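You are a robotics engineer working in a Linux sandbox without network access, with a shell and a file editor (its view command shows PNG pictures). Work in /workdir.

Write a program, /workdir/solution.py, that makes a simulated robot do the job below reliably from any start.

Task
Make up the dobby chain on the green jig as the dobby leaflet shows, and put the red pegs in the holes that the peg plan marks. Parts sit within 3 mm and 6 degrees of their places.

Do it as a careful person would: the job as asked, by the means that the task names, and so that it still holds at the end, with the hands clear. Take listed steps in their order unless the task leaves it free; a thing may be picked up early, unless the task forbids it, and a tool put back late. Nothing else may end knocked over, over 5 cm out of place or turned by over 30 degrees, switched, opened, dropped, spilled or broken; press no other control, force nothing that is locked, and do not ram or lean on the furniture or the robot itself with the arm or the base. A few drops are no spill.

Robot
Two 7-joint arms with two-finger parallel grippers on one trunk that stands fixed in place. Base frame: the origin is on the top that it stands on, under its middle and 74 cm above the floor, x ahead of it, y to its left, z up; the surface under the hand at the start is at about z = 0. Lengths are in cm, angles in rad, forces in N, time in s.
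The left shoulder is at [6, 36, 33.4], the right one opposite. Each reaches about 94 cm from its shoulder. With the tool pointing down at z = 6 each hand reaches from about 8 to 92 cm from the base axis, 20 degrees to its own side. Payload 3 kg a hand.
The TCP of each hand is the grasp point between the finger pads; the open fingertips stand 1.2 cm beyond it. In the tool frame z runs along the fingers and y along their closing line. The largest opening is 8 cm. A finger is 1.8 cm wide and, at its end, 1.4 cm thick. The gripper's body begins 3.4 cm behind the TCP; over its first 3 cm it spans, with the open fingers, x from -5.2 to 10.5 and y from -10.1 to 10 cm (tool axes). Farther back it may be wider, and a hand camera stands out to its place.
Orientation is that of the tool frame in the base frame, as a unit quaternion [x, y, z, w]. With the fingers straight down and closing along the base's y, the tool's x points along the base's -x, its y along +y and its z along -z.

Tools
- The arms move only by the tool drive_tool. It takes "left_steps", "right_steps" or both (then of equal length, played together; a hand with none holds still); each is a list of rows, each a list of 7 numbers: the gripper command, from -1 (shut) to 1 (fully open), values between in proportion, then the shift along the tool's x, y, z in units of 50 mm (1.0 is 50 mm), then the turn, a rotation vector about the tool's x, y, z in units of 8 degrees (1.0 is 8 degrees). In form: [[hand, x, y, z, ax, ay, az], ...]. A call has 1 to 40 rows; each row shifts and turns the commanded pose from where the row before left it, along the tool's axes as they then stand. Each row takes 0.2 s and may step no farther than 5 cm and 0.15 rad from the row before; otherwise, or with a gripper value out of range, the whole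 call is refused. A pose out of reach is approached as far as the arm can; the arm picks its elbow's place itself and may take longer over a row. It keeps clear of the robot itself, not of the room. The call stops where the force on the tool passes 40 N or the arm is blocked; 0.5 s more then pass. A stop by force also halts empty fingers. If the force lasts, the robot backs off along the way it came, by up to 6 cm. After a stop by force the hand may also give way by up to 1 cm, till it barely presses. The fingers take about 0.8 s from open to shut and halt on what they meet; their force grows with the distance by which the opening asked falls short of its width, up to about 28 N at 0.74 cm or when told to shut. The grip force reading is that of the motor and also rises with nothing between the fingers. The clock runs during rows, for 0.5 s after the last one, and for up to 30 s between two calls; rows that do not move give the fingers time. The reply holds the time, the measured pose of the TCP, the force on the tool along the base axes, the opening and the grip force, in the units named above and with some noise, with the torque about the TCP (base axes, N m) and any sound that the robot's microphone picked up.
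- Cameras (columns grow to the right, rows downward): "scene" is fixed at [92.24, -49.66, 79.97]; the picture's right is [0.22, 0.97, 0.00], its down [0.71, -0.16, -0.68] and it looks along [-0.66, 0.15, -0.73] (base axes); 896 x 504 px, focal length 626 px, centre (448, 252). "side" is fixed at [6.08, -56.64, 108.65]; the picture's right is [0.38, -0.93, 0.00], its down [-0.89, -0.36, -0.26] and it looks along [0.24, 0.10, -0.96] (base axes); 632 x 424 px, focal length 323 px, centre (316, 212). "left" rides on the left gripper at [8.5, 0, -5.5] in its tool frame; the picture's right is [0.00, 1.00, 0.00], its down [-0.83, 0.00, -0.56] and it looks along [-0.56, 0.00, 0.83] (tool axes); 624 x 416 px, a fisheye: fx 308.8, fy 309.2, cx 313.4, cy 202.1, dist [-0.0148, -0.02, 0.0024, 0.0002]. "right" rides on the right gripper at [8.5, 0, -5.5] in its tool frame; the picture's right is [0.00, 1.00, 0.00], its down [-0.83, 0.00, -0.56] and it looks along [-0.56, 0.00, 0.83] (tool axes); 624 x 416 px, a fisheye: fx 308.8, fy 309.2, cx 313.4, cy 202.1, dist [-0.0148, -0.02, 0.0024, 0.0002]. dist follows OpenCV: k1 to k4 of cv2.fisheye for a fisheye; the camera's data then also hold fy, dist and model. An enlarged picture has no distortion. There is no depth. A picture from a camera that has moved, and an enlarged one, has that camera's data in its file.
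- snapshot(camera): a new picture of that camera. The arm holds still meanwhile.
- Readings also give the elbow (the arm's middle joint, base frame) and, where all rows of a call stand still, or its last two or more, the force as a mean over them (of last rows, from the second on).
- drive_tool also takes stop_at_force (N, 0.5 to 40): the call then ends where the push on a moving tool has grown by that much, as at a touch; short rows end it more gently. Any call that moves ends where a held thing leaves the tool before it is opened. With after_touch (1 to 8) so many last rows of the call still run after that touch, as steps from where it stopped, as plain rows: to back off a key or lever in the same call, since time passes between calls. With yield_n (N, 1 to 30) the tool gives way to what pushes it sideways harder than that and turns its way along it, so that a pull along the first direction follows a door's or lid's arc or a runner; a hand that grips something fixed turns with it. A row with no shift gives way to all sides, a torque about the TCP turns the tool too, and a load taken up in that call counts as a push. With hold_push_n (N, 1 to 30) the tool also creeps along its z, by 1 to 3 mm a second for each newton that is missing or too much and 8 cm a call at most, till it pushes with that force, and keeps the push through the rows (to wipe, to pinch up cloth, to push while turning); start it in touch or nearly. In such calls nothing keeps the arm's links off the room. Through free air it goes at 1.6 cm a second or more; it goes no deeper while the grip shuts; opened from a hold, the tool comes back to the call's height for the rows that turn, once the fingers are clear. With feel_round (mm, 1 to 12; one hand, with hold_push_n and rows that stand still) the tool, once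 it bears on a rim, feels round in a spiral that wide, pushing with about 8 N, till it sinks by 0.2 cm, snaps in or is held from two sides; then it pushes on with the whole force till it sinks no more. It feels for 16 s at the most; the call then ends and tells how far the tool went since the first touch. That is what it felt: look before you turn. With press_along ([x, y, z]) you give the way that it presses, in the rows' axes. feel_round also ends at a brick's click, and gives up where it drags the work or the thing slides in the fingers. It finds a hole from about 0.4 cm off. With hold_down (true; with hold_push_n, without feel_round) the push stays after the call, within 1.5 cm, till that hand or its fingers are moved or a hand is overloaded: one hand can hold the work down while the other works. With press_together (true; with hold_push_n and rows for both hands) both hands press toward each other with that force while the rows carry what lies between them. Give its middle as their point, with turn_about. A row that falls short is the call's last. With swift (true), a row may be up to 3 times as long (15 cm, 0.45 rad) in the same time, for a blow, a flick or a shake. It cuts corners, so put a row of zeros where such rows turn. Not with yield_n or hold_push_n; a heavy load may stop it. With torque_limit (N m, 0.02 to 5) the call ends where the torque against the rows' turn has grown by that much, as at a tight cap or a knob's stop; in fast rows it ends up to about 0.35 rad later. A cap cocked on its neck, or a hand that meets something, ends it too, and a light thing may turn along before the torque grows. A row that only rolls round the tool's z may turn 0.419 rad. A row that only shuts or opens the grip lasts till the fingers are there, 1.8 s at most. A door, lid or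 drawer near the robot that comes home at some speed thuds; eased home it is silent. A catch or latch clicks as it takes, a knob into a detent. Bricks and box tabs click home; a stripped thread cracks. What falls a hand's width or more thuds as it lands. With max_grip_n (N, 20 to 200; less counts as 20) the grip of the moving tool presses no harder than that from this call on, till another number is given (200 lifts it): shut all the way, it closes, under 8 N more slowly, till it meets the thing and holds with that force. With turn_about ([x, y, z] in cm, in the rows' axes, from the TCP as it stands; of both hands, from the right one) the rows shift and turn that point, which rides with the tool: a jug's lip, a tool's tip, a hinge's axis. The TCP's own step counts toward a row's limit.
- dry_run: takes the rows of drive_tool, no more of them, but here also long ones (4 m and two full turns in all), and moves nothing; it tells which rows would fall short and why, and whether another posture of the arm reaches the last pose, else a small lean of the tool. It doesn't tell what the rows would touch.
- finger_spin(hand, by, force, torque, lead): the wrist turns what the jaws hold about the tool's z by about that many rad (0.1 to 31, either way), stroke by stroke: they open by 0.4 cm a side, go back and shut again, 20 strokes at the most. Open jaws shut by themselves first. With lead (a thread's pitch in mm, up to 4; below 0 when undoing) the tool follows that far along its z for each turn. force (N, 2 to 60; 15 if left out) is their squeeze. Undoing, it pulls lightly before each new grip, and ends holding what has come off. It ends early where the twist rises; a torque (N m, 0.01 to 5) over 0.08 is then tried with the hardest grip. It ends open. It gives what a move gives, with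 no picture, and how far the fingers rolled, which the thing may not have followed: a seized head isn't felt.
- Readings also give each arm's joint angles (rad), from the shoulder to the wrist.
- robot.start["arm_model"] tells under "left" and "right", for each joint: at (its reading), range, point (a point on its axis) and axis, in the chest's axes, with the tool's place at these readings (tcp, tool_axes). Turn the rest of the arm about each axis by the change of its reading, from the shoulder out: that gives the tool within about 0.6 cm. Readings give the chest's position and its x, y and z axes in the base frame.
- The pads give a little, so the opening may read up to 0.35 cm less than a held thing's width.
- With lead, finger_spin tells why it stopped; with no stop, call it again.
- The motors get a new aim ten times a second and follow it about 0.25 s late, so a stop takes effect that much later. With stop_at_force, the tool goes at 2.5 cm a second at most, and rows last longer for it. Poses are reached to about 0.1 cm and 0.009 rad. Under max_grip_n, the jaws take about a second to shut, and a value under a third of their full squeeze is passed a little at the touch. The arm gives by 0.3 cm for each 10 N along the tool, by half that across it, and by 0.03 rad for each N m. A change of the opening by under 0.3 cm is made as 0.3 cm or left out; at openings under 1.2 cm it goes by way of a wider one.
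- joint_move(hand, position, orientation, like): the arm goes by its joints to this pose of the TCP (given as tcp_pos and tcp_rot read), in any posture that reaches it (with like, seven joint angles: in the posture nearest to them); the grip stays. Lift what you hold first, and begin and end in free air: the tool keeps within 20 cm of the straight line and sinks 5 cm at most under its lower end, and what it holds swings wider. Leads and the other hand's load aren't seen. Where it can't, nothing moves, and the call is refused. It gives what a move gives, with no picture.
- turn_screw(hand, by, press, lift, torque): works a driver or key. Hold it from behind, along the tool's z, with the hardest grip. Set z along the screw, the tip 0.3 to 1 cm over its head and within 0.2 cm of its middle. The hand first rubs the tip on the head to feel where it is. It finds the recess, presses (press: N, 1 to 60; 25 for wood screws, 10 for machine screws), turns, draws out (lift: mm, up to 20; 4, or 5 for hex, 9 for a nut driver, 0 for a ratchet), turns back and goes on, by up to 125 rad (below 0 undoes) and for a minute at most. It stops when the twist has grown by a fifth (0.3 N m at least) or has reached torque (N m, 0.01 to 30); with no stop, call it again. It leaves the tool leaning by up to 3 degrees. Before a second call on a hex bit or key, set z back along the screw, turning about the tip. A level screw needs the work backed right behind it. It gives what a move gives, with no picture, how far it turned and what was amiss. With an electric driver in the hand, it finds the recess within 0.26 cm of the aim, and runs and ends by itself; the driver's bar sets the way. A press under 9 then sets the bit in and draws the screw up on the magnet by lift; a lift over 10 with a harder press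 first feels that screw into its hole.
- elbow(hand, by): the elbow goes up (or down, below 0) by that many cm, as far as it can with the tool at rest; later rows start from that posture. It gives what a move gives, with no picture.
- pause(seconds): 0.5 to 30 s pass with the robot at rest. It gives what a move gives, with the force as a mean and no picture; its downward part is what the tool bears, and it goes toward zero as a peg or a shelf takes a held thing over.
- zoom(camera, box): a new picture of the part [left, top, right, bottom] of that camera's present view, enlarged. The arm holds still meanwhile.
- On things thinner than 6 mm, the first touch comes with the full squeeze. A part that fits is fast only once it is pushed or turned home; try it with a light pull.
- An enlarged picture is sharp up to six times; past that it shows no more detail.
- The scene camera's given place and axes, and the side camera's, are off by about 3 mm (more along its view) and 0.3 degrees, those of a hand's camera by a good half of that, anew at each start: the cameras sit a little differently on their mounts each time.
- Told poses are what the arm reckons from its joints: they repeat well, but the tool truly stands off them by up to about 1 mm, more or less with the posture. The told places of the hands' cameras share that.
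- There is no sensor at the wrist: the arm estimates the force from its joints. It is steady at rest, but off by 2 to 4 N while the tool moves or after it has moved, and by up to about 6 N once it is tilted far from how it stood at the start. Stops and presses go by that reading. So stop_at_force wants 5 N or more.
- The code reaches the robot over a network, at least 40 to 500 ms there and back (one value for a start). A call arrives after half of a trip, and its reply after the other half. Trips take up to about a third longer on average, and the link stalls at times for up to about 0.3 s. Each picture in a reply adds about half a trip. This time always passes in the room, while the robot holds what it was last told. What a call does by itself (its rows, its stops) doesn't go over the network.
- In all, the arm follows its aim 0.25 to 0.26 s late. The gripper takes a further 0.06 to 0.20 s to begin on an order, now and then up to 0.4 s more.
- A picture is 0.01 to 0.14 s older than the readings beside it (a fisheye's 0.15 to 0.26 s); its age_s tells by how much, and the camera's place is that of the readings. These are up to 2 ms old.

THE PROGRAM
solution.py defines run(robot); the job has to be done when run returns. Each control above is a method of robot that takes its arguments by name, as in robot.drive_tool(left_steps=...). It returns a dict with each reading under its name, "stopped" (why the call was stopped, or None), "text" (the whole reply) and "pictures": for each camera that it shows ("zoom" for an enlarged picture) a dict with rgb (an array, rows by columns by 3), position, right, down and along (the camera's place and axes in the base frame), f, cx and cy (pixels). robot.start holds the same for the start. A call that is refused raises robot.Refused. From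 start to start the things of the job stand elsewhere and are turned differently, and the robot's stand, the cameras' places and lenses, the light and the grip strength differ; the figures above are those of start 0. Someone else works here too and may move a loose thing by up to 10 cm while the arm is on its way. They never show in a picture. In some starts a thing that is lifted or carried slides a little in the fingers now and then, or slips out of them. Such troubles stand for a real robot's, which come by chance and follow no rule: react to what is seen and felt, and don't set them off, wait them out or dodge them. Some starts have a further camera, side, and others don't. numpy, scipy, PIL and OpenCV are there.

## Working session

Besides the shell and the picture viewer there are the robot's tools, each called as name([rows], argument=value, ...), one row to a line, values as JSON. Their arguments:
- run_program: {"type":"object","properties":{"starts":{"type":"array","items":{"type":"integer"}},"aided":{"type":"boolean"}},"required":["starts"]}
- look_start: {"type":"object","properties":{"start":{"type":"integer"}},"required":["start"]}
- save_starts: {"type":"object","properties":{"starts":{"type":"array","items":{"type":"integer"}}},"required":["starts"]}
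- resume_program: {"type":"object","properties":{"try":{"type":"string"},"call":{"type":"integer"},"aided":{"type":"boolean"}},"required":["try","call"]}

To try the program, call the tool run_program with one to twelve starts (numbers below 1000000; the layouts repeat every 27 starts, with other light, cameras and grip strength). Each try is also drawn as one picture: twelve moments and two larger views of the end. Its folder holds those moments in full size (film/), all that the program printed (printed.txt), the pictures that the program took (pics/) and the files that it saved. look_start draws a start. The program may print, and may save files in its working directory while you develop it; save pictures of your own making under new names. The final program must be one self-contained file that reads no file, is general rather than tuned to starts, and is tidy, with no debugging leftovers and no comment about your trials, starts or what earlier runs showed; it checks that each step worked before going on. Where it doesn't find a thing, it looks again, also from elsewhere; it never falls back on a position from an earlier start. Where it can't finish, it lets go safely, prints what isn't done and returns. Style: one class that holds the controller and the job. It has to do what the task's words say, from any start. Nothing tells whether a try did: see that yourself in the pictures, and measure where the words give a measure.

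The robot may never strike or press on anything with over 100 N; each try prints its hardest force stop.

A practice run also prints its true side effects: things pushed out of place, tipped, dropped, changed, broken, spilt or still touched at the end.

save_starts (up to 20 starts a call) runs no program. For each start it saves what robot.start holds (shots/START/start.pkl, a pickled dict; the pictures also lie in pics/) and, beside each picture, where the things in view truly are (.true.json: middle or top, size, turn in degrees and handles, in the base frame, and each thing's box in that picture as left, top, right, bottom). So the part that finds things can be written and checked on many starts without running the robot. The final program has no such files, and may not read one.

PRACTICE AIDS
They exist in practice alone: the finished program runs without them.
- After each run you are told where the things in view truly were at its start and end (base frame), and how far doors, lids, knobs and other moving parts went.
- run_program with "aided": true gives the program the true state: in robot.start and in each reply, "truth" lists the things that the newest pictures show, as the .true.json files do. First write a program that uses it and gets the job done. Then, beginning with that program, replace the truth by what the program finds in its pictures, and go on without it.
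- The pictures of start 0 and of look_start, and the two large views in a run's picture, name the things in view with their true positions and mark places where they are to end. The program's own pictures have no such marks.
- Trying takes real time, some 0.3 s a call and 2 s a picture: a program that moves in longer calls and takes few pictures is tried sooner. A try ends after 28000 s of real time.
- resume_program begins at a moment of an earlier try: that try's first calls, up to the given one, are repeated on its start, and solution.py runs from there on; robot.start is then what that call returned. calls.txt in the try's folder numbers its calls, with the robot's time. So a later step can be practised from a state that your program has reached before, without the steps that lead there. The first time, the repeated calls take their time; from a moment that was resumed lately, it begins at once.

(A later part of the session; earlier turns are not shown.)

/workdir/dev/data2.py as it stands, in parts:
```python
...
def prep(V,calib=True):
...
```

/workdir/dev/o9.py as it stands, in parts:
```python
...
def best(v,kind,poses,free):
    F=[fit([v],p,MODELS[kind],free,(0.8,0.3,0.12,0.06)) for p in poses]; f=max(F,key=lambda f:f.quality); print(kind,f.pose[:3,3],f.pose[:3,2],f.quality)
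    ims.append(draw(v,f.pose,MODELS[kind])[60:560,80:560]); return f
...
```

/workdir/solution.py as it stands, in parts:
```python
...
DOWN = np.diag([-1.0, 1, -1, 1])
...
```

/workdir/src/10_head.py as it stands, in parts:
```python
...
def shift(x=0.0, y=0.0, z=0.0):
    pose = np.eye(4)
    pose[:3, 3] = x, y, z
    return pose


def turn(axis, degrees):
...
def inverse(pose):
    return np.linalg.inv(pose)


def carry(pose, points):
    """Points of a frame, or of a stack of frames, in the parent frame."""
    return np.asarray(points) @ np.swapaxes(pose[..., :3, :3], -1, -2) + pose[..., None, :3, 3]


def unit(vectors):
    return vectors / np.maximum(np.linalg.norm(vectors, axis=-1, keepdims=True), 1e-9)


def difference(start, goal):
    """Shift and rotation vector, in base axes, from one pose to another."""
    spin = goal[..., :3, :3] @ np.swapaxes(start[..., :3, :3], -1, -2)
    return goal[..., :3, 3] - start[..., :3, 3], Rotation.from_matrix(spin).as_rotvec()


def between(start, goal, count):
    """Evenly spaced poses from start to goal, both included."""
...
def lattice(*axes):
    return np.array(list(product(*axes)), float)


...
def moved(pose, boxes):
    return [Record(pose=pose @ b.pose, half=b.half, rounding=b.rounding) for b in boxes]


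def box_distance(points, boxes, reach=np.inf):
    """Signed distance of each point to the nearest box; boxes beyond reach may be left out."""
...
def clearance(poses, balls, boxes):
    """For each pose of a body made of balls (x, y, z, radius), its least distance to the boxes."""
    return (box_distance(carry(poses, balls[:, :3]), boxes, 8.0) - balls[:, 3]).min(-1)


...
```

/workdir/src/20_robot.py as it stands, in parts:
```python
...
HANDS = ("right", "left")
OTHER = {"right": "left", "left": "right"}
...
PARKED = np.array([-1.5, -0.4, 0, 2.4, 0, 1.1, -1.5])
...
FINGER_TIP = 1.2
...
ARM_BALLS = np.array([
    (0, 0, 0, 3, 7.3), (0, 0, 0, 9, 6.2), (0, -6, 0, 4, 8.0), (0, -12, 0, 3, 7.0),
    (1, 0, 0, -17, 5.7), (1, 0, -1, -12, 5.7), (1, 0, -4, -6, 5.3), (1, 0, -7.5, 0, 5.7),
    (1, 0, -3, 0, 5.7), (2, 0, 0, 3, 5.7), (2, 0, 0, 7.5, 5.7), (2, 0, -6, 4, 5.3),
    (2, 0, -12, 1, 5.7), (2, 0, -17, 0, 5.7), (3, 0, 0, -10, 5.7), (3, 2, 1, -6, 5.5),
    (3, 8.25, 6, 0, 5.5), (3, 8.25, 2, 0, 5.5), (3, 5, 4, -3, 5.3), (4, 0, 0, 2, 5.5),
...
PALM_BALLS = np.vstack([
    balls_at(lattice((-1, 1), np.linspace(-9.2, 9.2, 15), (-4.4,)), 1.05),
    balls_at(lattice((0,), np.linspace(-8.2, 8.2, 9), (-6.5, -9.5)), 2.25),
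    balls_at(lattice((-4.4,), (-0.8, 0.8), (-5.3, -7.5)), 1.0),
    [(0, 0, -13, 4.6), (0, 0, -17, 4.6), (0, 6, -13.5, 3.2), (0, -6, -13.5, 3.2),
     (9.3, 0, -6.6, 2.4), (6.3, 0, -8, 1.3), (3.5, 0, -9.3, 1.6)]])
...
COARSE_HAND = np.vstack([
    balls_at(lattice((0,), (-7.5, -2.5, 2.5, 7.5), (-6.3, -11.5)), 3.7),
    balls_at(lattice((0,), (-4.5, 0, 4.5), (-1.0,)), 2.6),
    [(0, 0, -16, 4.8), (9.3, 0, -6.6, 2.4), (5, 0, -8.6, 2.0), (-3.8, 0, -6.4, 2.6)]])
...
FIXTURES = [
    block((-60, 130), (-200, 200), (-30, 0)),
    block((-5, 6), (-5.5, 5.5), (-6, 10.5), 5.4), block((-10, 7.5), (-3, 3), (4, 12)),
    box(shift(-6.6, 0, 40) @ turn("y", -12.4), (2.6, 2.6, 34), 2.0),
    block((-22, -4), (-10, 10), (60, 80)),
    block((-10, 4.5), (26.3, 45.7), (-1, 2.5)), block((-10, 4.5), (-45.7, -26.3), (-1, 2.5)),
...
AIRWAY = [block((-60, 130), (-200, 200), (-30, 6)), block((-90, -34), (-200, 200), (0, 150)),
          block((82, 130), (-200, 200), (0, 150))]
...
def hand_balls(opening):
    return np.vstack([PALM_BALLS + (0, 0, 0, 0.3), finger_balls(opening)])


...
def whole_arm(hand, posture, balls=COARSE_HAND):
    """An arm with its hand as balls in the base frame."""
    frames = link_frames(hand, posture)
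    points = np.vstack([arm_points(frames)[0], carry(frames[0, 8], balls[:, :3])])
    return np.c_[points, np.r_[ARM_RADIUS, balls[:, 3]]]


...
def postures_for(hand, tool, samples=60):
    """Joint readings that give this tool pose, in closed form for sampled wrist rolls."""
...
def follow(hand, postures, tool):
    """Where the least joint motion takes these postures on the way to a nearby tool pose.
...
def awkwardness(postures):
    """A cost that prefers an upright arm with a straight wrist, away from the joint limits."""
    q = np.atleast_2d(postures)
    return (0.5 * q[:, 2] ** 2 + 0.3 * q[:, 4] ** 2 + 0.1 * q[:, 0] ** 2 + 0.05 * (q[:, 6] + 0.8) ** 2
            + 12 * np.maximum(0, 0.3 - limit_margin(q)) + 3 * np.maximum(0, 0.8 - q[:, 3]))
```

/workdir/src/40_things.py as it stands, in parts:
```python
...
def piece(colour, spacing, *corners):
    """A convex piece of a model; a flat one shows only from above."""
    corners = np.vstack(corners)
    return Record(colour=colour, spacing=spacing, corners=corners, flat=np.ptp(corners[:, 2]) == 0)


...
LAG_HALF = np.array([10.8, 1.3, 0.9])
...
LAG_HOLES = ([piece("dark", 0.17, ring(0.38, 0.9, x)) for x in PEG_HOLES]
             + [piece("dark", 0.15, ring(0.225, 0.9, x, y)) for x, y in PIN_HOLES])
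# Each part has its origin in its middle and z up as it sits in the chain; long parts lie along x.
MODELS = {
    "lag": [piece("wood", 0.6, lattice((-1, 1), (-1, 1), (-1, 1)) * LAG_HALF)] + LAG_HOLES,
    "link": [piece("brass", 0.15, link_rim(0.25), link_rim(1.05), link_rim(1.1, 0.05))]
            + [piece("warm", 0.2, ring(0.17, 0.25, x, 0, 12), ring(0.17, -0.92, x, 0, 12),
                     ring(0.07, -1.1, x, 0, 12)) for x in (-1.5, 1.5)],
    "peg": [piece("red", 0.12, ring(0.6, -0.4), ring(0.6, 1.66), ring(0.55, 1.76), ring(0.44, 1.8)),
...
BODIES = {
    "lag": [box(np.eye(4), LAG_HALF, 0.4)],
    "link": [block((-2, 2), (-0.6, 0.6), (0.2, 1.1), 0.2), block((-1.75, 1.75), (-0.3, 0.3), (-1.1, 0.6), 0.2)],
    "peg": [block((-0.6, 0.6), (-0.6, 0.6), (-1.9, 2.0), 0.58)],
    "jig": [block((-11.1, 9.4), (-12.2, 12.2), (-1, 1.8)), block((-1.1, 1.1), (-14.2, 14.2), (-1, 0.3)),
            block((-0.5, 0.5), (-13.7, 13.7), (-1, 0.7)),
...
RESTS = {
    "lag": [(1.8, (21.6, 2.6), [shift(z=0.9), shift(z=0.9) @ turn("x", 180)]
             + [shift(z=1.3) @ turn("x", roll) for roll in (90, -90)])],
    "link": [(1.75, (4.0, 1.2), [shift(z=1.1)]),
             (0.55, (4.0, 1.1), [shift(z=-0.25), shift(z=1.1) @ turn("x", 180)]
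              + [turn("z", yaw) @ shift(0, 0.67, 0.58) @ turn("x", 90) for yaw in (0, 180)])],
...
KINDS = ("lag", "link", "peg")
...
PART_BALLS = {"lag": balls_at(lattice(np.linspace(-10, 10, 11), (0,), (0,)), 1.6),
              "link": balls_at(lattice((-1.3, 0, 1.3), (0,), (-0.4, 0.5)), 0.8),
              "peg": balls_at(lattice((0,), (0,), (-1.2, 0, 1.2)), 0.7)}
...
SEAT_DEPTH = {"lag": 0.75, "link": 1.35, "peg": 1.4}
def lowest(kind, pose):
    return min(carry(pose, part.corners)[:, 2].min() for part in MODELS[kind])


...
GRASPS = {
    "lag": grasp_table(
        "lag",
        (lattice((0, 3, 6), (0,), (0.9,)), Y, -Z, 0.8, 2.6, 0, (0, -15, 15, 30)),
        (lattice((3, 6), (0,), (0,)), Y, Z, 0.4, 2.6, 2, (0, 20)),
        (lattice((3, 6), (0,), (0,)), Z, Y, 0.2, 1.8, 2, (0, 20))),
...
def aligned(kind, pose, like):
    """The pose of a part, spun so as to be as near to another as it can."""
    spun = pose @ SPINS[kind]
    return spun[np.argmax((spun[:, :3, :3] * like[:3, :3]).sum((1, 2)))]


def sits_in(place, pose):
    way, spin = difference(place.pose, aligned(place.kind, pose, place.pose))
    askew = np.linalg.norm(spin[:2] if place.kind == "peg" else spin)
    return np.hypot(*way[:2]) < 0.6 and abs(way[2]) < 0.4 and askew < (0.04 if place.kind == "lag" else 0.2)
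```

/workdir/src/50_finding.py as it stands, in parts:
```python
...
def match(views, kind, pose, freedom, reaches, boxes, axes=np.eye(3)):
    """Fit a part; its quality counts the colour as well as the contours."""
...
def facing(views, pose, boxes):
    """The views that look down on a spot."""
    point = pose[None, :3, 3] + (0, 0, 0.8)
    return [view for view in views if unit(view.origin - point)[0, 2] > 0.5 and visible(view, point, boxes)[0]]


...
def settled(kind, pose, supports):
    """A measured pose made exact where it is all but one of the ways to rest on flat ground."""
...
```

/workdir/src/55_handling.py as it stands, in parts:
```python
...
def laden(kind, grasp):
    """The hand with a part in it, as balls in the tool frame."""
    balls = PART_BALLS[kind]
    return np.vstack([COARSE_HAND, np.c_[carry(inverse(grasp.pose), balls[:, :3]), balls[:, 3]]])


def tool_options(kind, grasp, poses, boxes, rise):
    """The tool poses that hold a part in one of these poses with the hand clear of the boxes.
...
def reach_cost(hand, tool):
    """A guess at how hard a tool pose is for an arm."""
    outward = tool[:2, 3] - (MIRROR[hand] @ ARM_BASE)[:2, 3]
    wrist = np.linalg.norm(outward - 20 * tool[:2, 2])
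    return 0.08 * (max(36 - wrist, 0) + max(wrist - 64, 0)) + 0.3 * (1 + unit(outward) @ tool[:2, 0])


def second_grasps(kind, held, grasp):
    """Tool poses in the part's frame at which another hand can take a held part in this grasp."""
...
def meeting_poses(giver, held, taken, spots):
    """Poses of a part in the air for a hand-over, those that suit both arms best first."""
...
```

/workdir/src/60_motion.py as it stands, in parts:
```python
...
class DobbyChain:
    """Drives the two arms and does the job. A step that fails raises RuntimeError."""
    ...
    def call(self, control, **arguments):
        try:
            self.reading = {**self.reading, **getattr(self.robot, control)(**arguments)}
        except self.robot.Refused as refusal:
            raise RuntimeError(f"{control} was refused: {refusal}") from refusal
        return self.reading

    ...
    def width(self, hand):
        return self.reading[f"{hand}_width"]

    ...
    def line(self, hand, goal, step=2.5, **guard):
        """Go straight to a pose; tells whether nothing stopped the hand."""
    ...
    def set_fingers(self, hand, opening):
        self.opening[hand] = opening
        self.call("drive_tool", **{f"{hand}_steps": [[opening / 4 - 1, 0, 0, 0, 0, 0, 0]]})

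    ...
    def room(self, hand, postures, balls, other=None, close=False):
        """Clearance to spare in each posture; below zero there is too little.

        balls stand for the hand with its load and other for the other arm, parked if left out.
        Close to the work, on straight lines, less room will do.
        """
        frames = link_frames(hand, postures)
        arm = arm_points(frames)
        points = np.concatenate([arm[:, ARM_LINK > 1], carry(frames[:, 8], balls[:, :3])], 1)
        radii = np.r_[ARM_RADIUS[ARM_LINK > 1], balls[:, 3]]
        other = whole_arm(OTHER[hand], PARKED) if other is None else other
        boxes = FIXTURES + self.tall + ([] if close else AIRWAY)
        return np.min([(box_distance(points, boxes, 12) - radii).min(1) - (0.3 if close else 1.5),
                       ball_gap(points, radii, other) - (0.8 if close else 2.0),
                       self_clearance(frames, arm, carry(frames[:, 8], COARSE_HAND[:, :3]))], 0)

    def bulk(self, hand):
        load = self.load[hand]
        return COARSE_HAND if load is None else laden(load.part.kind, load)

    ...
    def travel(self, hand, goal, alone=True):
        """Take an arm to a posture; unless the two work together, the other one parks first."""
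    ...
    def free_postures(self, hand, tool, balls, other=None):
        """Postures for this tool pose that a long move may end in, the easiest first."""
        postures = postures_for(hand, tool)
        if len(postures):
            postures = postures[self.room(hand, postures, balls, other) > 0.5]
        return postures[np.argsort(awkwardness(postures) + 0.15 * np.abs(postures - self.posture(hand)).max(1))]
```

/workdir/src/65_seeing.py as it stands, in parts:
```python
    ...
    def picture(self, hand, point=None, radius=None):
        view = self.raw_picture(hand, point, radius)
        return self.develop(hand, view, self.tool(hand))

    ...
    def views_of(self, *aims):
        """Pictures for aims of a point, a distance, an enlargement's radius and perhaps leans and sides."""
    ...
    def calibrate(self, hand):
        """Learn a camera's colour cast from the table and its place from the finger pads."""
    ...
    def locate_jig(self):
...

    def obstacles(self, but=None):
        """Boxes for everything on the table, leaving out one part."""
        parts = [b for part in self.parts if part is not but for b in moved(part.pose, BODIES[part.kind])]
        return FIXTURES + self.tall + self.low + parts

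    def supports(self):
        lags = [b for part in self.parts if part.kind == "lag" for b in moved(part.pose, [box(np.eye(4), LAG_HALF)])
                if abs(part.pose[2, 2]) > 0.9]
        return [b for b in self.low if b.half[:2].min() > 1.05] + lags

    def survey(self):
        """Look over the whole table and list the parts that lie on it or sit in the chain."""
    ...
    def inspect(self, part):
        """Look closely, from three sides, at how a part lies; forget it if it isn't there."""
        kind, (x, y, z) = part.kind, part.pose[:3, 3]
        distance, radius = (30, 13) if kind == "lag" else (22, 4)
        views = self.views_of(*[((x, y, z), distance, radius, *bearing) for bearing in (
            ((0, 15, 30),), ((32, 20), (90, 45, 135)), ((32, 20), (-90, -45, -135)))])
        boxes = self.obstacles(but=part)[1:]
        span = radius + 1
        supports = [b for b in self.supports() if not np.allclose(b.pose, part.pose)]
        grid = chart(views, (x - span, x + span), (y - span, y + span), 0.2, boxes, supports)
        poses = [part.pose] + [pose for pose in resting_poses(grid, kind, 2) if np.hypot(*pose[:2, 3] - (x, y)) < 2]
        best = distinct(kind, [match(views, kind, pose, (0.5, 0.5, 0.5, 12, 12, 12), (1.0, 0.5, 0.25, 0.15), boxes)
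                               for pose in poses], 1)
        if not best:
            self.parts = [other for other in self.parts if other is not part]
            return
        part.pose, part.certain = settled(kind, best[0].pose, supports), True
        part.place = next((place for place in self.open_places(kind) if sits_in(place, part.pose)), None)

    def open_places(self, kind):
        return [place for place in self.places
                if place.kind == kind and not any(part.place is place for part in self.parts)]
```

```bash
cd /workdir; python3 - <<'E'
p='src/60_motion.py'; s=open(p).read()
s=s.replace('''        boxes = FIXTURES + self.tall + ([] if close else AIRWAY)
        return np.min([(box_distance(points, boxes, 12) - radii).min(1) - (0.3 if close else 1.5),
''','''        gaps = box_distance(points, FIXTURES + AIRWAY + self.tall, 12) - radii
        return np.min([gaps[:, :-len(balls)].min(1) - 0.8 if close else gaps.min(1) - 1.5,
''')
s=s.replace("Close to the work, on straight lines, less room will do.","Close to the work less room will do, and the hand is checked apart.")
s=s.replace("laden(load.part.kind, load)","laden(load.kind, load)")
open(p,'w').write(s)
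p='src/40_things.py'; s=open(p).read()
s=s.replace('''# Each part has its origin''','''LAG_TOP = [piece("wood", 0.3, lattice((-1, 1), (-1, 1), (1,)) * LAG_HALF)] + LAG_HOLES
# Each part has its origin''')
open(p,'w').write(s)
E
cat > src/70_planning.py <<'E'
    # ------------------------------------------------------------ choosing how to move a part

    def stance(self, hand, kind, option, boxes):
        """A tool option with the way in to it and a posture to start from, or None."""
        tool, bulk = option.tool, laden(kind, option.grasp)
        if not len(postures_for(hand, tool)):
            return None
        over = shift(z=3.8) @ tool
        rise = max(HOVER_HEIGHT - (carry(over, bulk[:, :3])[:, 2] - bulk[:, 3]).min(), 2.5)
        balls = hand_balls(option.grasp.width + SLACK[kind])
        slants = [np.zeros(2), unit((self.jig - tool)[:2, 3])]
        for slant in slants + ([-unit(tool[:2, 2])] if tool[2, 2] > -0.97 else []):
            hover = shift(*rise * slant, rise) @ over
            path = np.concatenate([between(hover, over, 3), between(over, tool, 3)[1:]])
            if clearance(path[:-1], balls, boxes).min() < 0:
                continue
            starts = self.free_postures(hand, hover, bulk)
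            starts = postures = starts[np.unique(np.linspace(0, 1, 8) ** 2 * (len(starts) - 1) // 1).astype(int)] \
                if len(starts) else starts
            for pose in path[[1, 2, 4]]:
                postures = follow(hand, postures, pose)
                reached = np.isfinite(postures[:, 0])
                if reached.any():
                    reached[reached] = self.room(hand, postures[reached], PALM_BALLS, close=True) > 0
                starts, postures = starts[reached], postures[reached]
            if len(starts):
                strain = np.maximum(awkwardness(starts), awkwardness(postures))
                return Record(**vars(option), hand=hand, over=over, hover=hover, posture=starts[strain.argmin()],
                              strain=0.5 * strain.min())
        return None

    def cheapest(self, hands, kind, options, boxes, onward=None):
        """The best stance among the options; onward prices what follows it, None meaning no way."""
        def guess(hand, option):
            shunned = sum(failed == hand and np.abs(tool - option.tool)[:3, :3].max() < 0.3
                          and np.abs(tool - option.tool).max() < 1.5 for failed, tool in self.setbacks)
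            return (option.cost + option.grasp.penalty + reach_cost(hand, option.tool)
                    + 0.3 * (hand != self.active) + 1.5 * shunned)

        found, barred = [], set()
        ranked = sorted(((guess(*pair), *pair) for pair in product(hands, options)), key=lambda entry: entry[0])
        for price, hand, option in ranked[:500]:
            if len(found) >= 5 or any(price > best.price - 1.0 for best in found):
                break
            stance = (hand, id(option.grasp)) not in barred and self.stance(hand, kind, option, boxes)
            if stance:
                rest = onward(hand, option.grasp) if onward else Record(price=0.0)
                if rest is None:
                    barred.add((hand, id(option.grasp)))
                else:
                    stance.price = price + stance.strain + rest.price
                    found.append(stance)
        return min(found, key=lambda best: best.price, default=None)

    def way_on(self, hand, kind, grasp, passes):
        """The first step that brings a part held like this home with so many hand-overs, or None."""
        key = hand, id(grasp), passes
        if key not in self.known:
            self.known[key] = self.plan_pass(hand, kind, grasp, passes) if passes else self.plan_put(hand, kind, grasp)
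        return self.known[key]

    def plan_put(self, hand, kind, grasp):
        places = self.open_places(kind)
        boxes = self.obstacles(but=[part for part in self.parts if part.kind == kind and not part.place])
        options = tool_options(kind, grasp, np.array([place.pose for place in places]), boxes, 0.3)
        for option in options:
            option.place = places[option.number]
        return self.cheapest([hand], kind, options, boxes)

    def plan_pass(self, giver, kind, held, passes):
        for grasp in GRASPS[kind]:
            tools = second_grasps(kind, held, grasp)
            rest = len(tools) and self.way_on(OTHER[giver], kind, grasp, passes - 1)
            for taken in tools if rest else ():
                meeting = self.meeting(giver, kind, held, taken)
                if meeting:
                    meeting.grasp = Record(pose=taken, width=grasp.width)
                    meeting.price = 3 + grasp.penalty + rest.price
                    return meeting
        return None

    def meeting(self, giver, kind, held, taken):
        """Postures of both arms from which a part can pass from one to the other, or None."""
        taker, bulk = OTHER[giver], laden(kind, held)
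        spots = [(36, np.clip(self.jig[1, 3] + side, -14, 20), z) for side, z in ((24, 24), (-24, 24), (24, 34))]
        for pose in meeting_poses(giver, held.pose, taken, spots):
            giving, taking = pose @ held.pose, pose @ taken
            for offer in self.free_postures(giver, giving, bulk)[:1]:
                arm = whole_arm(giver, offer, bulk)
                for wait in self.free_postures(taker, taking @ shift(z=-STAND_OFF), COARSE_HAND, arm)[:1]:
                    take, leave = follow(taker, wait, taking), follow(giver, offer, giving @ shift(z=-STAND_OFF))
                    strain = awkwardness(np.vstack([offer, wait, take, leave]))
                    if np.all(strain < 4) and min(
                            self.room(taker, take, COARSE_HAND, arm[:len(ARM_BALLS)], close=True),
                            self.room(giver, offer, COARSE_HAND, whole_arm(taker, take)[:len(ARM_BALLS)], close=True),
                            self.room(giver, leave, COARSE_HAND, whole_arm(taker, take), close=True)) > 0:
                        return Record(place=None, offer=offer, wait=wait)
        return None

    def plan_pick(self, part, passes):
        boxes = self.obstacles(but=[part])
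        options = [option for grasp in GRASPS[part.kind]
                   for option in tool_options(part.kind, grasp, part.pose[None], boxes, 0.0)]
        if not passes:
            options = [option for option in options if option.grasp.pose[2, 2] < -0.5]
        return self.cheapest(HANDS, part.kind, options, boxes,
                             lambda hand, grasp: self.way_on(hand, part.kind, grasp, passes))

    def next_pick(self, kind):
        """The loose part to take next and how.

        What lies on the jig goes first, then parts that need a slanted or endwise grasp while
        there is still room round their places; hemmed-in parts and hand-overs wait.
        """
        def turn_of(plan):
            part, stance = plan
            on_jig = box_distance(part.pose[None, :3, 3], moved(self.jig, BODIES["jig"][:1]))[0] < 4 and part.pose[2, 3] > 2
            return stance.cost - 0.7 * stance.grasp.penalty + 0.3 * (stance.hand != self.active) - 10 * on_jig

        self.known = {}
        loose = [part for part in self.parts if part.kind == kind and not part.place]
        if not loose:
            raise RuntimeError(f"no loose {kind} is to be seen")
        for passes in range(3):
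            plans = [(part, stance) for part in loose for stance in [self.plan_pick(part, passes)] if stance]
            if plans:
                return min(plans, key=turn_of)
        raise RuntimeError(f"no way was found to take hold of a {kind}")

E
cat > src/80_job.py <<'E'
    # ------------------------------------------------------------ handling a part

    def holds(self, hand):
        return self.load[hand] is not None and self.width(hand) > 0.5

    def must(self, hand, goal, step=2.5, **guard):
        if not self.line(hand, goal, step, **guard):
            raise RuntimeError(f"the {hand} hand was stopped on its way")

    def back_off(self, hand):
        """Leave the work along the way that the hand came."""
        while self.way_out[hand]:
            self.line(hand, self.way_out[hand].pop(0), 1.5)

    def grip(self, hand, kind, pose, width):
        """Shut the fingers on a part that is believed to be at this pose."""
        self.set_fingers(hand, 0.0)
        if abs(self.width(hand) - width) > 0.35:
            found = self.width(hand)
            self.set_fingers(hand, min(max(found, width) + 0.6, 8.0))
            raise RuntimeError(f"the {hand} hand closed on {found:.1f} cm instead of a {kind}")
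        self.load[hand] = Record(kind=kind, pose=inverse(pose) @ self.tool(hand), width=width, penalty=0.0)

    def release(self, hand, slack):
        self.set_fingers(hand, min(self.width(hand) + slack, 8.0))
        self.load[hand] = None

    def held(self, hand):
        return self.tool(hand) @ inverse(self.load[hand].pose)

    def gauge(self, hand, view=None):
        """Measure in a picture how the part sits in the fingers."""
        load = self.load[hand]
        if view is None:
            view = self.picture(hand, *(() if load.kind == "lag" else (self.held(hand)[:3, 3], 3.5)))
        if not self.holds(hand):
            raise RuntimeError(f"a {load.kind} slipped out of the {hand} hand")
        tool, play = self.tool(hand), 4 * (load.width > 3)
        for pitches in ((0,), (-45, -20, 20, 45)):
            poses = [tool @ shift(z=0.7) @ turn("y", pitch) @ shift(z=-0.7) @ inverse(load.pose) for pitch in pitches]
            found = max((match([view], load.kind, pose, (0.5, 0.15, 0.5, play, 8, play), (0.8, 0.3, 0.12, 0.06), (),
                               tool[:3, :3]) for pose in poses), key=lambda entry: entry.quality)
            if found.quality > 0.25:
                load.pose = inverse(found.pose) @ tool
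                return
        raise RuntimeError(f"the {load.kind} can't be made out in the {hand} hand")

    def pick(self, part, stance):
        hand, kind = stance.hand, part.kind
        self.travel(hand, stance.posture)
        if self.opening[hand] < 8:
            self.set_fingers(hand, 8.0)
        view = self.picture(hand, *(() if kind == "lag" else (part.pose[:3, 3], 5)))
        found = match([view], kind, part.pose, (0.4, 0.4, 0, 0, 0, 5), (0.8, 0.3, 0.15), self.obstacles(but=[part])[1:])
        if found.quality < 0.3:
            raise RuntimeError(f"a {kind} is no longer where it was seen")
        moved_by = found.pose @ inverse(part.pose)
        tool, over = moved_by @ stance.tool, moved_by @ stance.over
        self.set_fingers(hand, stance.grasp.width + SLACK[kind] + stance.gap)
        self.way_out[hand] = [over, stance.hover]
        self.must(hand, over)
        self.must(hand, tool, 0.4, stop_at_force=8)
        self.grip(hand, kind, found.pose, stance.grasp.width)
        self.parts = [other for other in self.parts if other is not part]
        self.back_off(hand)
        self.gauge(hand)

    def hand_over(self, giver, meeting):
        taker, load = OTHER[giver], self.load[giver]
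        self.travel(giver, meeting.offer)
        planned = self.held(giver)
        self.gauge(giver)
        way, spin = difference(planned, self.held(giver))
        if np.linalg.norm(way) > 0.5 or np.linalg.norm(spin) > 0.2:
            return giver
        self.set_fingers(taker, meeting.grasp.width + 1.2)
        self.travel(taker, meeting.wait, alone=False)
        tool = self.held(giver) @ meeting.grasp.pose
        self.way_out[taker] = [tool @ shift(z=-STAND_OFF)]
        self.must(taker, tool @ shift(z=-3))
        self.must(taker, tool, 0.4, stop_at_force=8)
        self.grip(taker, load.kind, self.held(giver), meeting.grasp.width)
        self.way_out[taker], self.way_out[giver] = [], [self.tool(giver) @ shift(z=-STAND_OFF)]
        self.release(giver, 1.0)
        self.back_off(giver)
        self.travel(giver, PARKED, alone=False)
        self.gauge(taker)
        return taker

    def sight(self, hand, place):
        """Where the held part has to end, from one picture of it and of its place."""
        kind, target = place.kind, place.pose
        view = self.picture(hand, *(() if kind == "lag" else ((self.held(hand) + target)[:3, 3] / 2, 5.5)))
        self.gauge(hand, view)
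        seated = [b for part in self.parts if part.kind != "lag" or not place.holes
                  for b in moved(part.pose, BODIES[part.kind])]
        boxes = seated + moved(self.held(hand), BODIES[kind])
        if not place.holes:
            jig = fit([view], self.jig, MODELS["jig"], (0.15, 0.15, 0, 0, 0, 0.2), (0.4, 0.2), boxes)
            return aligned(kind, jig.pose @ inverse(self.jig) @ target if jig.quality > 0.3 else target, self.held(hand))
        planned, seen = [], []
        for slot, spot in place.holes:
            lag = fit([view], slot, LAG_TOP, (0.2, 0.2, 0.2, 0, 0, 0.4), (0.5, 0.2, 0.08), boxes)
            if lag.quality < 0.25:
                raise RuntimeError("a lag is not to be seen in its slot")
            planned.append(carry(slot, [spot])[0])
            seen.append(carry(lag.pose, [spot])[0])
        yaw = np.arcsin(np.cross(unit(planned[-1] - planned[0]), unit(seen[-1] - seen[0]))[2])
        target = shift(*np.mean(seen, 0) - np.mean(planned, 0)) @ target @ turn("z", np.degrees(yaw))
        return aligned(kind, target, self.held(hand))

    def insert(self, hand, stance):
        place, load = stance.place, self.load[hand]
        kind, depth = place.kind, SEAT_DEPTH[place.kind]
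        self.travel(hand, stance.posture)
        target = self.sight(hand, place)
        way, spin = difference(stance.tool, target @ load.pose)
        if np.linalg.norm(way) > 0.8 or np.linalg.norm(spin) > 0.2:
            return False
        self.way_out[hand] = [shift(z=3.8) @ target @ load.pose, stance.hover]
        self.must(hand, self.way_out[hand][0])
        for attempt in range(3):
            self.must(hand, shift(z=depth + 0.6) @ target @ load.pose, 0.5, stop_at_force=10)
            target = self.sight(hand, place)
            self.line(hand, shift(z=depth + 0.2) @ target @ load.pose, 0.2, stop_at_force=8)
            self.line(hand, shift(z=-0.3) @ target @ load.pose, 0.2, stop_at_force=8)
            if self.held(hand)[2, 3] - target[2, 3] > 0.45 * depth and attempt:
                self.call("drive_tool", **{f"{hand}_steps": [[-1, 0, 0, 0, 0, 0, 0]] * 4}, hold_push_n=8, feel_round=4,
                          press_along=(-self.tool(hand)[2, :3]).tolist())
            if self.held(hand)[2, 3] - target[2, 3] < 0.45 * depth:
                break
        else:
            raise RuntimeError(f"a {kind} would not go into its place")
        self.way_out[hand][0] = shift(z=3.8) @ self.tool(hand)
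        self.release(hand, SLACK[kind] + 0.1)
        self.back_off(hand)
        self.set_fingers(hand, 8.0)
        view = self.picture(hand, *(() if kind == "lag" else (target[:3, 3], 4)))
        found = match([view], kind, target, (0.15, 0.15, 0.3, 0, 0, 1), (0.6, 0.25, 0.12), self.obstacles()[1:])
        if found.quality < 0.25 or not sits_in(place, found.pose):
            raise RuntimeError(f"a {kind} does not sit in its place")
        self.parts.append(Record(kind=kind, pose=place.pose, place=place, certain=True))
        return True

    def deliver(self, hand):
        """Bring the held part to a place, by way of the other hand where its grasp won't do."""
        for _ in range(6):
            load, self.known = self.load[hand], {}
            step = next(filter(None, (self.way_on(hand, load.kind, load, passes) for passes in range(3))), None)
            if step is None:
                break
            if step.place is None:
                hand = self.hand_over(hand, step)
            elif self.insert(hand, step):
                return
        raise RuntimeError(f"no way was found to bring a {load.kind} to its place")

    def set_down(self, hand):
        """Lay the held part on a clear spot of the table and let go."""
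        load = self.load[hand]
        boxes = self.obstacles()
        rests = [rest for _, _, rests in RESTS[load.kind] for rest in rests if lowest(load.kind, rest) > -0.1]
        poses = np.array([self.jig @ shift(x, y) @ turn("z", yaw) @ rest for rest in rests
                          for x, y, yaw in lattice(range(-18, 13, 6), range(-48, 37, 6), (0, 90))])
        poses = poses[clearance(poses, PART_BALLS[load.kind], boxes[1:]) > 3]
        poses = poses[np.argsort(np.linalg.norm(poses[:, :2, 3] - self.tool(hand)[:2, 3], axis=1))[:60]]
        stance = self.cheapest([hand], load.kind, tool_options(load.kind, load, poses, boxes, 0.3), boxes)
        if stance:
            self.travel(hand, stance.posture)
            self.way_out[hand] = [stance.over, stance.hover]
            self.line(hand, stance.over, 1.0, stop_at_force=6)
        else:
            self.way_out[hand] = [self.tool(hand)]
        here = self.tool(hand)
        self.line(hand, shift(z=FINGER_TIP - here[2, 3]) @ here, 0.25, stop_at_force=6)
        self.release(hand, 1.0)
        self.back_off(hand)

    # ------------------------------------------------------------ the job

    def clear_hands(self):
        """Come away from the work and put down whatever the hands hold."""
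        for hand in HANDS:
            if self.load[hand] and not self.holds(hand):
                self.release(hand, 1.2)
            self.back_off(hand)
        for hand in HANDS:
            if self.load[hand]:
                self.set_down(hand)

    def prepare(self):
        for hand in HANDS:
            tool = self.tool(hand)
            if tool[0, 3] > 30 and tool[2, 3] < 38 and not self.cast:
                self.line(hand, shift(-4, 0, 42 - tool[2, 3]) @ tool, 4)
        for hand in reversed(HANDS):
            if hand not in self.cast:
                self.calibrate(hand)
        self.jig = self.locate_jig()

    def make_chain(self):
        """Fill the open places in the leaflet's order: lags, links, pegs."""
        for kind in KINDS:
            while self.open_places(kind):
                part, stance = self.next_pick(kind)
                self.setbacks.append((stance.hand, stance.tool))
                self.pick(part, stance)
                self.deliver(stance.hand)
                self.setbacks.pop()

    def missing(self):
        return {kind: len(self.open_places(kind)) for kind in KINDS if self.open_places(kind)}

    def work(self):
        """Survey and build in turns, till a survey finds the chain complete or nothing helps."""
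        fewest, patience = np.inf, 0
        while patience < 6:
            patience += 1
            try:
                self.clear_hands()
                if self.jig is None:
                    self.prepare()
                self.survey()
                if not self.missing():
                    break
                if sum(self.missing().values()) < fewest:
                    fewest, patience = sum(self.missing().values()), 0
                self.make_chain()
            except RuntimeError as trouble:
                print(f"Setback: {trouble}.")
        try:
            self.clear_hands()
            for hand in (self.active, OTHER[self.active]):
                self.travel(hand, PARKED, alone=False)
        except RuntimeError as trouble:
            print(f"The arms could not be parked: {trouble}.")
        if not self.places:
            print("Not done: the chain was not begun.")
        elif self.missing():
            print("Not done, still to be placed:", ", ".join(f"{n} {kind}(s)" for kind, n in self.missing().items()))
        else:
            print("The chain is made up and pegged.")


def run(robot):
    DobbyChain(robot).work()
E
python3 - <<'E'
p='/workdir/src/65_seeing.py'; s=open(p).read()
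s=s.replace('''    def obstacles(self, but=None):
        """Boxes for everything on the table, leaving out one part."""
        parts = [b for part in self.parts if part is not but for b in moved(part.pose, BODIES[part.kind])]
''','''    def obstacles(self, but=()):
        """Boxes for the table and everything on it but some parts."""
        parts = [b for part in self.parts if not any(part is other for other in but)
                 for b in moved(part.pose, BODIES[part.kind])]
''').replace("self.obstacles(but=part)","self.obstacles(but=[part])")
open(p,'w').write(s)
E
cat > dev/p1.py <<'E'
# offline: surveyed layouts -> states (pickle)
exec(open('/workdir/dev/data2.py').read())
exec(''.join(open(f).read() for f in sorted(glob.glob('/workdir/src/[6-8]*.py'))))
F=pickle.load(open('/workdir/dev/fixed.pkl','rb'))
for s in [int(a) for a in sys.argv[1:]]:
    V,T=load(s); prep(V); t=time.time()
    c=DobbyChain(Record(start=V[0].reading)); c.jig=F[s]['jig']
    c.views_of=lambda *a:[v for v in V if v.tag in('survey','jig')]
    c.read_plan=lambda p:np.array([[1,1,0,0,1,0],[0,1,1,0,0,0],[0,0,1,1,0,1],[1,0,0,1,0,0]])
    def insp(p):
        m=match(facing(c.views_of(),p.pose,c.obstacles(but=[p])[1:]),p.kind,p.pose,(.5,.5,.5,12,12,12),(1,.5,.3),c.obstacles(but=[p])[1:]); p.pose=settled(p.kind,m.pose if m.quality>0 and s==15 else p.pose,c.supports())
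    c.inspect=insp
    c.survey()
    for p in c.parts: p.pose=settled(p.kind,p.pose,[b for b in c.supports() if not np.allclose(b.pose,p.pose)])
    print(s,[sum(p.kind==k for p in c.parts) for k in KINDS],sum(not p.certain for p in c.parts),len(c.tall),len(c.low),round(time.time()-t,1))
    pickle.dump({k:getattr(c,k) for k in('jig','tall','low','parts','places','reading')},open(f'/workdir/dev/state{s}.pkl','wb'))
print({k:len(g) for k,g in GRASPS.items()})
E
(python3 dev/p1.py 0 1 4 6 9 11 > /tmp/a.txt &  python3 dev/p1.py 13 15 16 17 21 22 > /tmp/b.txt; wait; cat /tmp/a.txt /tmp/b.txt)
```

```text
0 [4, 6, 10] 1 6 17 21.6
1 [4, 6, 10] 5 6 17 24.6
4 [4, 6, 10] 3 6 17 20.4
6 [4, 6, 10] 5 6 17 18.4
9 [4, 6, 10] 2 6 17 22.1
11 [4, 6, 10] 3 6 17 25.0
{'lag': 36, 'link': 57, 'peg': 27}
13 [4, 6, 10] 1 6 17 22.8
15 [4, 6, 10] 4 6 17 24.1
16 [4, 6, 10] 0 6 17 22.2
17 [4, 6, 10] 1 6 17 21.2
21 [4, 6, 9] 4 6 17 22.1
22 [4, 6, 10] 3 6 17 24.6
{'lag': 36, 'link': 57, 'peg': 27}
```

```bash
cd /workdir; cat > dev/p2.py <<'E'
exec(open('/workdir/dev/data.py').read())
exec(''.join(open(f).read() for f in sorted(glob.glob('/workdir/src/[6-8]*.py'))))
def state(s):
    d=pickle.load(open(f'/workdir/dev/state{s}.pkl','rb')); c=DobbyChain(Record(start=d['reading'])); vars(c).update(d); return c
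def desc(k,g): return f"{g.width}/{np.degrees(np.arccos(-g.pose[2,2])):.0f}"
if __name__=='__main__':
  for s in [int(a) for a in sys.argv[1:]]:
    c=state(s); txt=f'{s}:'; t0=time.time()
    for kind in KINDS:
        while c.open_places(kind):
            t=time.time()
            try: part,st=c.next_pick(kind)
            except RuntimeError as e:
                txt+=f"\n  FAIL {e} {[(p.pose[:3,3],p.pose[2,:3]) for p in c.parts if p.kind==kind and not p.place]} t{time.time()-t:.0f}"
                for p in c.parts:
                    if p.kind==kind and not p.place: p.place=c.open_places(kind)[0]; p.pose=p.place.pose
                break
            hand,g=st.hand,st.grasp; chain=f"{hand[0]}{desc(kind,g)}"; c.active=hand
            while True:
                step=next(filter(None,(c.way_on(hand,kind,g,n) for n in range(3))))
                if step.place: break
                hand,g=OTHER[hand],step.grasp; g.penalty=0; chain+=f">{hand[0]}{desc(kind,g)}"
            if st.price>2.5 or time.time()-t>8: txt+=f"\n  {kind} {part.pose[:3,3]} up{part.pose[2,2]:.1f} {chain} tilt{np.degrees(np.arccos(-st.tool[2,2])):.0f} gap{st.gap:.2f}/{step.gap:.2f} price{st.price:.1f} strain{st.strain:.1f} t{time.time()-t:.0f}"
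            part.place=step.place; part.pose=step.place.pose
    print(txt,'\n  total',round(time.time()-t0),flush=True)
E
export OMP_NUM_THREADS=1; (timeout 550 python3 dev/p2.py 0 1 4 > /tmp/a.txt 2>&1 &  timeout 550 python3 dev/p2.py 13 15 6 > /tmp/b.txt 2>&1; wait; cat /tmp/a.txt /tmp/b.txt)
```

```text
0:
  lag [29.16 -8.16  0.9 ] up1.0 l2.6/0 tilt0 gap0.95/0.27 price2.7 strain0.2 t0
  lag [37.75 -2.97  0.9 ] up1.0 l2.6/0 tilt0 gap1.00/0.27 price2.7 strain0.1 t0
  link [ 17.89 -51.91   1.1 ] up1.0 r1.15/30 tilt30 gap1.00/1.00 price5.1 strain1.7 t1
  link [ 20.1  -67.06   1.1 ] up1.0 r1.15/15 tilt15 gap0.61/1.00 price2.7 strain0.1 t1
  FAIL no way was found to take hold of a link [(array([ 20.27, -42.85,   1.1 ]), array([0., 0., 1.]))] t0
  peg [ 26.61 -48.48   1.8 ] up1.0 r1.2/15 tilt15 gap0.79/1.00 price3.5 strain2.3 t2
  peg [ 35.79 -74.42   1.8 ] up1.0 r1.2/0 tilt0 gap1.00/0.93 price2.7 strain0.0 t1
  peg [ 48.36 -76.08   1.8 ] up1.0 r1.2/0 tilt0 gap1.00/1.00 price3.5 strain0.0 t1
  peg [ 48.13 -41.95   1.8 ] up1.0 r1.2/0 tilt0 gap1.00/0.93 price3.6 strain0.0 t1
  peg [ 27.14 -82.07   1.8 ] up1.0 r1.2/0 tilt0 gap1.00/0.74 price3.8 strain0.1 t1
  peg [ 47.56 -36.87   1.8 ] up1.0 r1.2/0 tilt0 gap1.00/1.00 price4.0 strain0.0 t0
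  FAIL no way was found to take hold of a peg [(array([ 18.56, -32.53,   0.6 ]), array([-1.,  0.,  0.]))] t0 
  total 16
1:
  lag [32.39 31.48  0.9 ] up1.0 r2.6/0 tilt0 gap1.00/0.27 price2.6 strain0.2 t0
  lag [24.68 43.26  0.9 ] up-1.0 l2.6/160>r2.6/0 tilt20 gap1.00/0.27 price9.4 strain1.2 t0
  link [ 31.06 -32.48   1.1 ] up1.0 l4.0/0 tilt0 gap0.80/0.83 price5.0 strain0.2 t1
  link [19.97 -2.4   0.58] up0.0 l0.85/90>r4.0/15 tilt20 gap0.44/0.83 price11.0 strain0.1 t3
  FAIL no way was found to take hold of a link [(array([31.59, -7.43,  0.58]), array([0., 1., 0.]))] t0
  peg [ 8.25 -3.47  1.8 ] up1.0 l1.2/42 tilt42 gap0.17/0.72 price7.4 strain0.1 t0
  peg [41.78 -7.83  0.6 ] up0.0 l1.2/90>r1.2/0 tilt0 gap0.84/0.94 price8.5 strain0.0 t2 
  total 21
4:
  lag [33.48 -2.84  0.9 ] up1.0 l2.6/0 tilt0 gap1.00/0.27 price2.7 strain0.1 t0
  FAIL no way was found to take hold of a lag [(array([ 47.16, -34.86,   0.9 ]), array([0., 0., 1.]))] t0
  link [ 18.63 -44.55   1.1 ] up1.0 r1.15/42 tilt42 gap1.00/1.00 price7.4 strain1.7 t2
  link [ 13.78 -54.03   1.1 ] up1.0 r1.15/15 tilt15 gap1.00/1.00 price4.7 strain2.8 t1
  link [ 46.44 -74.06   1.1 ] up1.0 r1.15/15 tilt15 gap1.00/1.00 price2.9 strain0.0 t0
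  FAIL no way was found to take hold of a link [(array([ 37.09, -49.04,   1.1 ]), array([ 0.,  0., -1.]))] t3
  peg [  4.94 -58.36   1.8 ] up1.0 r1.2/15 tilt15 gap1.00/1.00 price3.5 strain2.1 t3
  peg [ 13.67 -58.63   1.8 ] up1.0 r1.2/15 tilt15 gap1.00/1.00 price4.0 strain2.1 t2
  peg [ 25.4  -48.59   1.8 ] up1.0 r1.2/15 tilt15 gap1.00/0.64 price4.6 strain2.2 t2
  peg [ 30.44 -73.79   1.8 ] up1.0 r1.2/0 tilt0 gap1.00/1.00 price2.9 strain0.0 t2
  peg [ 46.3 -62.7   1.8] up1.0 r1.2/0 tilt0 gap0.89/1.00 price3.5 strain0.0 t2
  peg [ 26.77 -47.47   0.6 ] up0.0 r1.2/90>l1.2/20 tilt0 gap0.84/1.00 price13.7 strain2.1 t1 
  total 28
13:
  lag [31.17 46.02  0.9 ] up1.0 l2.6/30 tilt30 gap1.00/1.00 price3.3 strain0.3 t0
  lag [28.1  36.38  0.9 ] up1.0 r2.6/0 tilt0 gap1.00/0.27 price3.0 strain0.2 t0
  FAIL no way was found to take hold of a lag [(array([46.61, 10.  ,  0.9 ]), array([0., 0., 1.]))] t0
  link [ 14.88 -26.14   1.1 ] up1.0 l4.0/15 tilt15 gap1.00/0.83 price5.6 strain0.1 t1
  link [ 46.67 -21.3    1.1 ] up-1.0 l1.15/165>r1.15/0 tilt15 gap0.85/0.83 price9.2 strain0.1 t0
  FAIL no way was found to take hold of a link [(array([ 35.85, -21.23,   1.1 ]), array([0., 0., 1.]))] t0 
  total 17
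15:
  lag [32.94 32.79  0.9 ] up1.0 r2.6/0 tilt0 gap1.00/0.27 price2.8 strain0.2 t0
  lag [38.57 45.08  0.9 ] up-1.0 l2.6/160>r2.6/0 tilt20 gap1.00/0.27 price7.4 strain0.0 t0
  link [ 35.34 -32.97   0.58] up0.0 l0.85/90>r4.0/15 tilt20 gap0.36/0.83 price12.4 strain0.2 t1
  FAIL no way was found to take hold of a link [(array([31.84, -7.51,  0.96]), array([-0.04,  0.96, -0.29]))] t0 
  total 13
6:
  lag [30.68 38.4   0.9 ] up-1.0 l2.6/160>r2.6/0 tilt20 gap1.00/0.27 price8.3 strain0.8 t0
  lag [39.85 44.39  0.9 ] up-1.0 l2.6/180>r2.6/0 tilt0 gap1.00/0.27 price7.3 strain0.4 t0
  link [ 35.31 -21.5    1.71] up1.0 l4.0/15 tilt15 gap0.73/0.83 price4.8 strain0.1 t1
  link [44.96 -0.35  1.1 ] up1.0 l1.15/15 tilt15 gap0.39/0.83 price4.3 strain0.1 t0
  FAIL no way was found to take hold of a link [(array([39.34, -7.82,  0.58]), array([0., 1., 0.]))] t0 
  total 16
```

```bash
cd /workdir; cat > dev/build.sh <<'E'
#!/bin/bash
cd /workdir; cat src/*.py "$@" > solution.py
E
chmod +x dev/build.sh; cat > dev/exp_finger.py <<'E'
def run(robot):
    s=DobbyChain(robot); h='right'
    s.tall=[]
    T=s.tool('left')
    if T[0,3]>30: s.line('left',shift(-4,0,42-T[2,3])@T,4)
    def go(T):
        s.travel(h,s.free_postures(h,T,COARSE_HAND)[0])
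    def touch(goal):
        s.line(h,goal,0.06,stop_at_force=5); return s.tool(h)[:3,3].round(2), np.round(s.reading[h+'_contact_force'],1), bool(s.reading['stopped'])
    go(shift(37.3,23,14)@DOWN); s.set_fingers(h,0.6); print(s.width(h))
    for d in (0.3,0.7,1.2,1.8,2.5):
        z=2.8-d+1.2
        s.line(h,shift(37.3,22.6,z)@DOWN,1); s.line(h,shift(37.3,22.2,z)@DOWN,0.2)
        print('side',d,*touch(shift(37.3,20.2,z)@DOWN))
        s.line(h,shift(0,1.0,0)@s.tool(h),0.5)
    s.line(h,shift(37.3,23,14)@DOWN)
    for p in (0,15,30,45,60):
        R=turn('z',180)@DOWN@turn('y',p)
        go(shift(35,7,14)@R); s.set_fingers(h,2.0)
        s.line(h,shift(35,7,1.8+2.1)@R,1)
        a=np.radians(p); print('pitch',p,round(1.8+1.2*np.cos(a)+0.9*np.sin(a),2),*touch(shift(35,7,1.8+0.4)@R))
        s.line(h,shift(35,7,14)@R)
E
dev/build.sh dev/exp_finger.py
```

```text
(no output)
```

run_program(starts=[13], aided=true)

```text
start 13: the program ran to its end; ended at 138 s after 52 calls; force stops 0; side effects: none; picture: runs/014_start13/film.png
truly, at the start (base frame, cm): dobby lag middle [20.6, 25.0, 0.9], turned 17.0 degrees; dobby lag middle [46.6, 10.0, 0.9], turned -102.0 degrees; dobby lag middle [28.1, 36.3, 0.9], turned -11.0 degrees; dobby lag middle [31.1, 45.9, 0.9], turned 4.0 degrees; brass link middle [15.0, -26.1, 1.1], turned -139.0 degrees; brass link middle [35.9, -21.2, 1.1], turned -70.0 degrees; brass link middle [11.4, -19.5, 1.1], turned 114.0 degrees; brass link middle [48.9, -6.7, 1.1], turned -40.0 degrees; brass link middle [9.2, -14.0, 1.1], turned -91.0 degrees; brass link middle [46.7, -21.3, 1.1], turned 72.0 degrees; dobby peg middle [24.2, -34.5, 1.8], turned -142.0 degrees; dobby peg middle [15.3, -10.9, 1.8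], turned -55.0 degrees; dobby peg middle [32.9, -33.7, 1.8], turned 117.0 degrees; dobby peg middle [16.5, 2.2, 1.8], turned -34.0 degrees; dobby peg middle [25.9, -6.3, 1.8], turned -6.0 degrees; dobby peg middle [20.0, 16.5, 1.8], turned -6.0 degrees
truly, at the end (base frame, cm): dobby lag middle [20.6, 25.0, 0.9], turned 17.0 degrees; dobby lag middle [46.6, 10.0, 0.9], turned -102.0 degrees; dobby lag middle [28.1, 36.3, 0.9], turned -11.0 degrees; dobby lag middle [31.1, 45.9, 0.9], turned 4.0 degrees; brass link middle [15.0, -26.1, 1.1], turned -139.0 degrees; brass link middle [35.9, -21.2, 1.1], turned -70.0 degrees; brass link middle [11.4, -19.5, 1.1], turned 114.0 degrees; brass link middle [48.9, -6.7, 1.1], turned -40.0 degrees; brass link middle [9.2, -14.0, 1.1], turned -91.0 degrees; brass link middle [46.7, -21.3, 1.1], turned 72.0 degrees; dobby peg middle [24.2, -34.5, 1.8], turned -142.0 degrees; dobby peg middle [32.9, -33.7, 1.8], turned 117.0 degrees; dobby peg middle [16.5, 2.2, 1.8], turned -34.0 degrees; dobby peg middle [25.9, -6.3, 1.8], turned -6.0 degrees; dobby peg middle [20.0, 16.5, 1.8], turned -6.0 degrees; dobby peg middle [18.6, 12.0, 1.8], turned -93.0 degrees
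0.59
side 0.3 [37.32 20.72  3.78] [ 2.2  1.1 -0.4] True
side 0.7 [37.35 20.72  3.3 ] [ 2.   3.1 -0.6] True
side 1.2 [37.31 20.93  2.84] [0.9 2.9 0.2] True
side 1.8 [37.3  20.93  2.2 ] [0.5 4.3 0.5] True
side 2.5 [37.25 21.04  1.64] [ 1.2  3.1 -0.6] True
pitch 0 3.0 [34.98  6.98  3.03] [-0.7  0.7  0.5] True
pitch 15 3.19 [34.97  7.06  3.23] [ 1.2 -1.2  2.3] True
pitch 30 3.29 [35.02  7.    3.31] [1.9 1.4 0.6] True
pitch 45 3.28 [35.02  7.02  3.32] [2.8 0.1 2.5] True
pitch 60 3.18 [35.02  7.02  4.02] [ 3.6 -0.4  3.3] True
```

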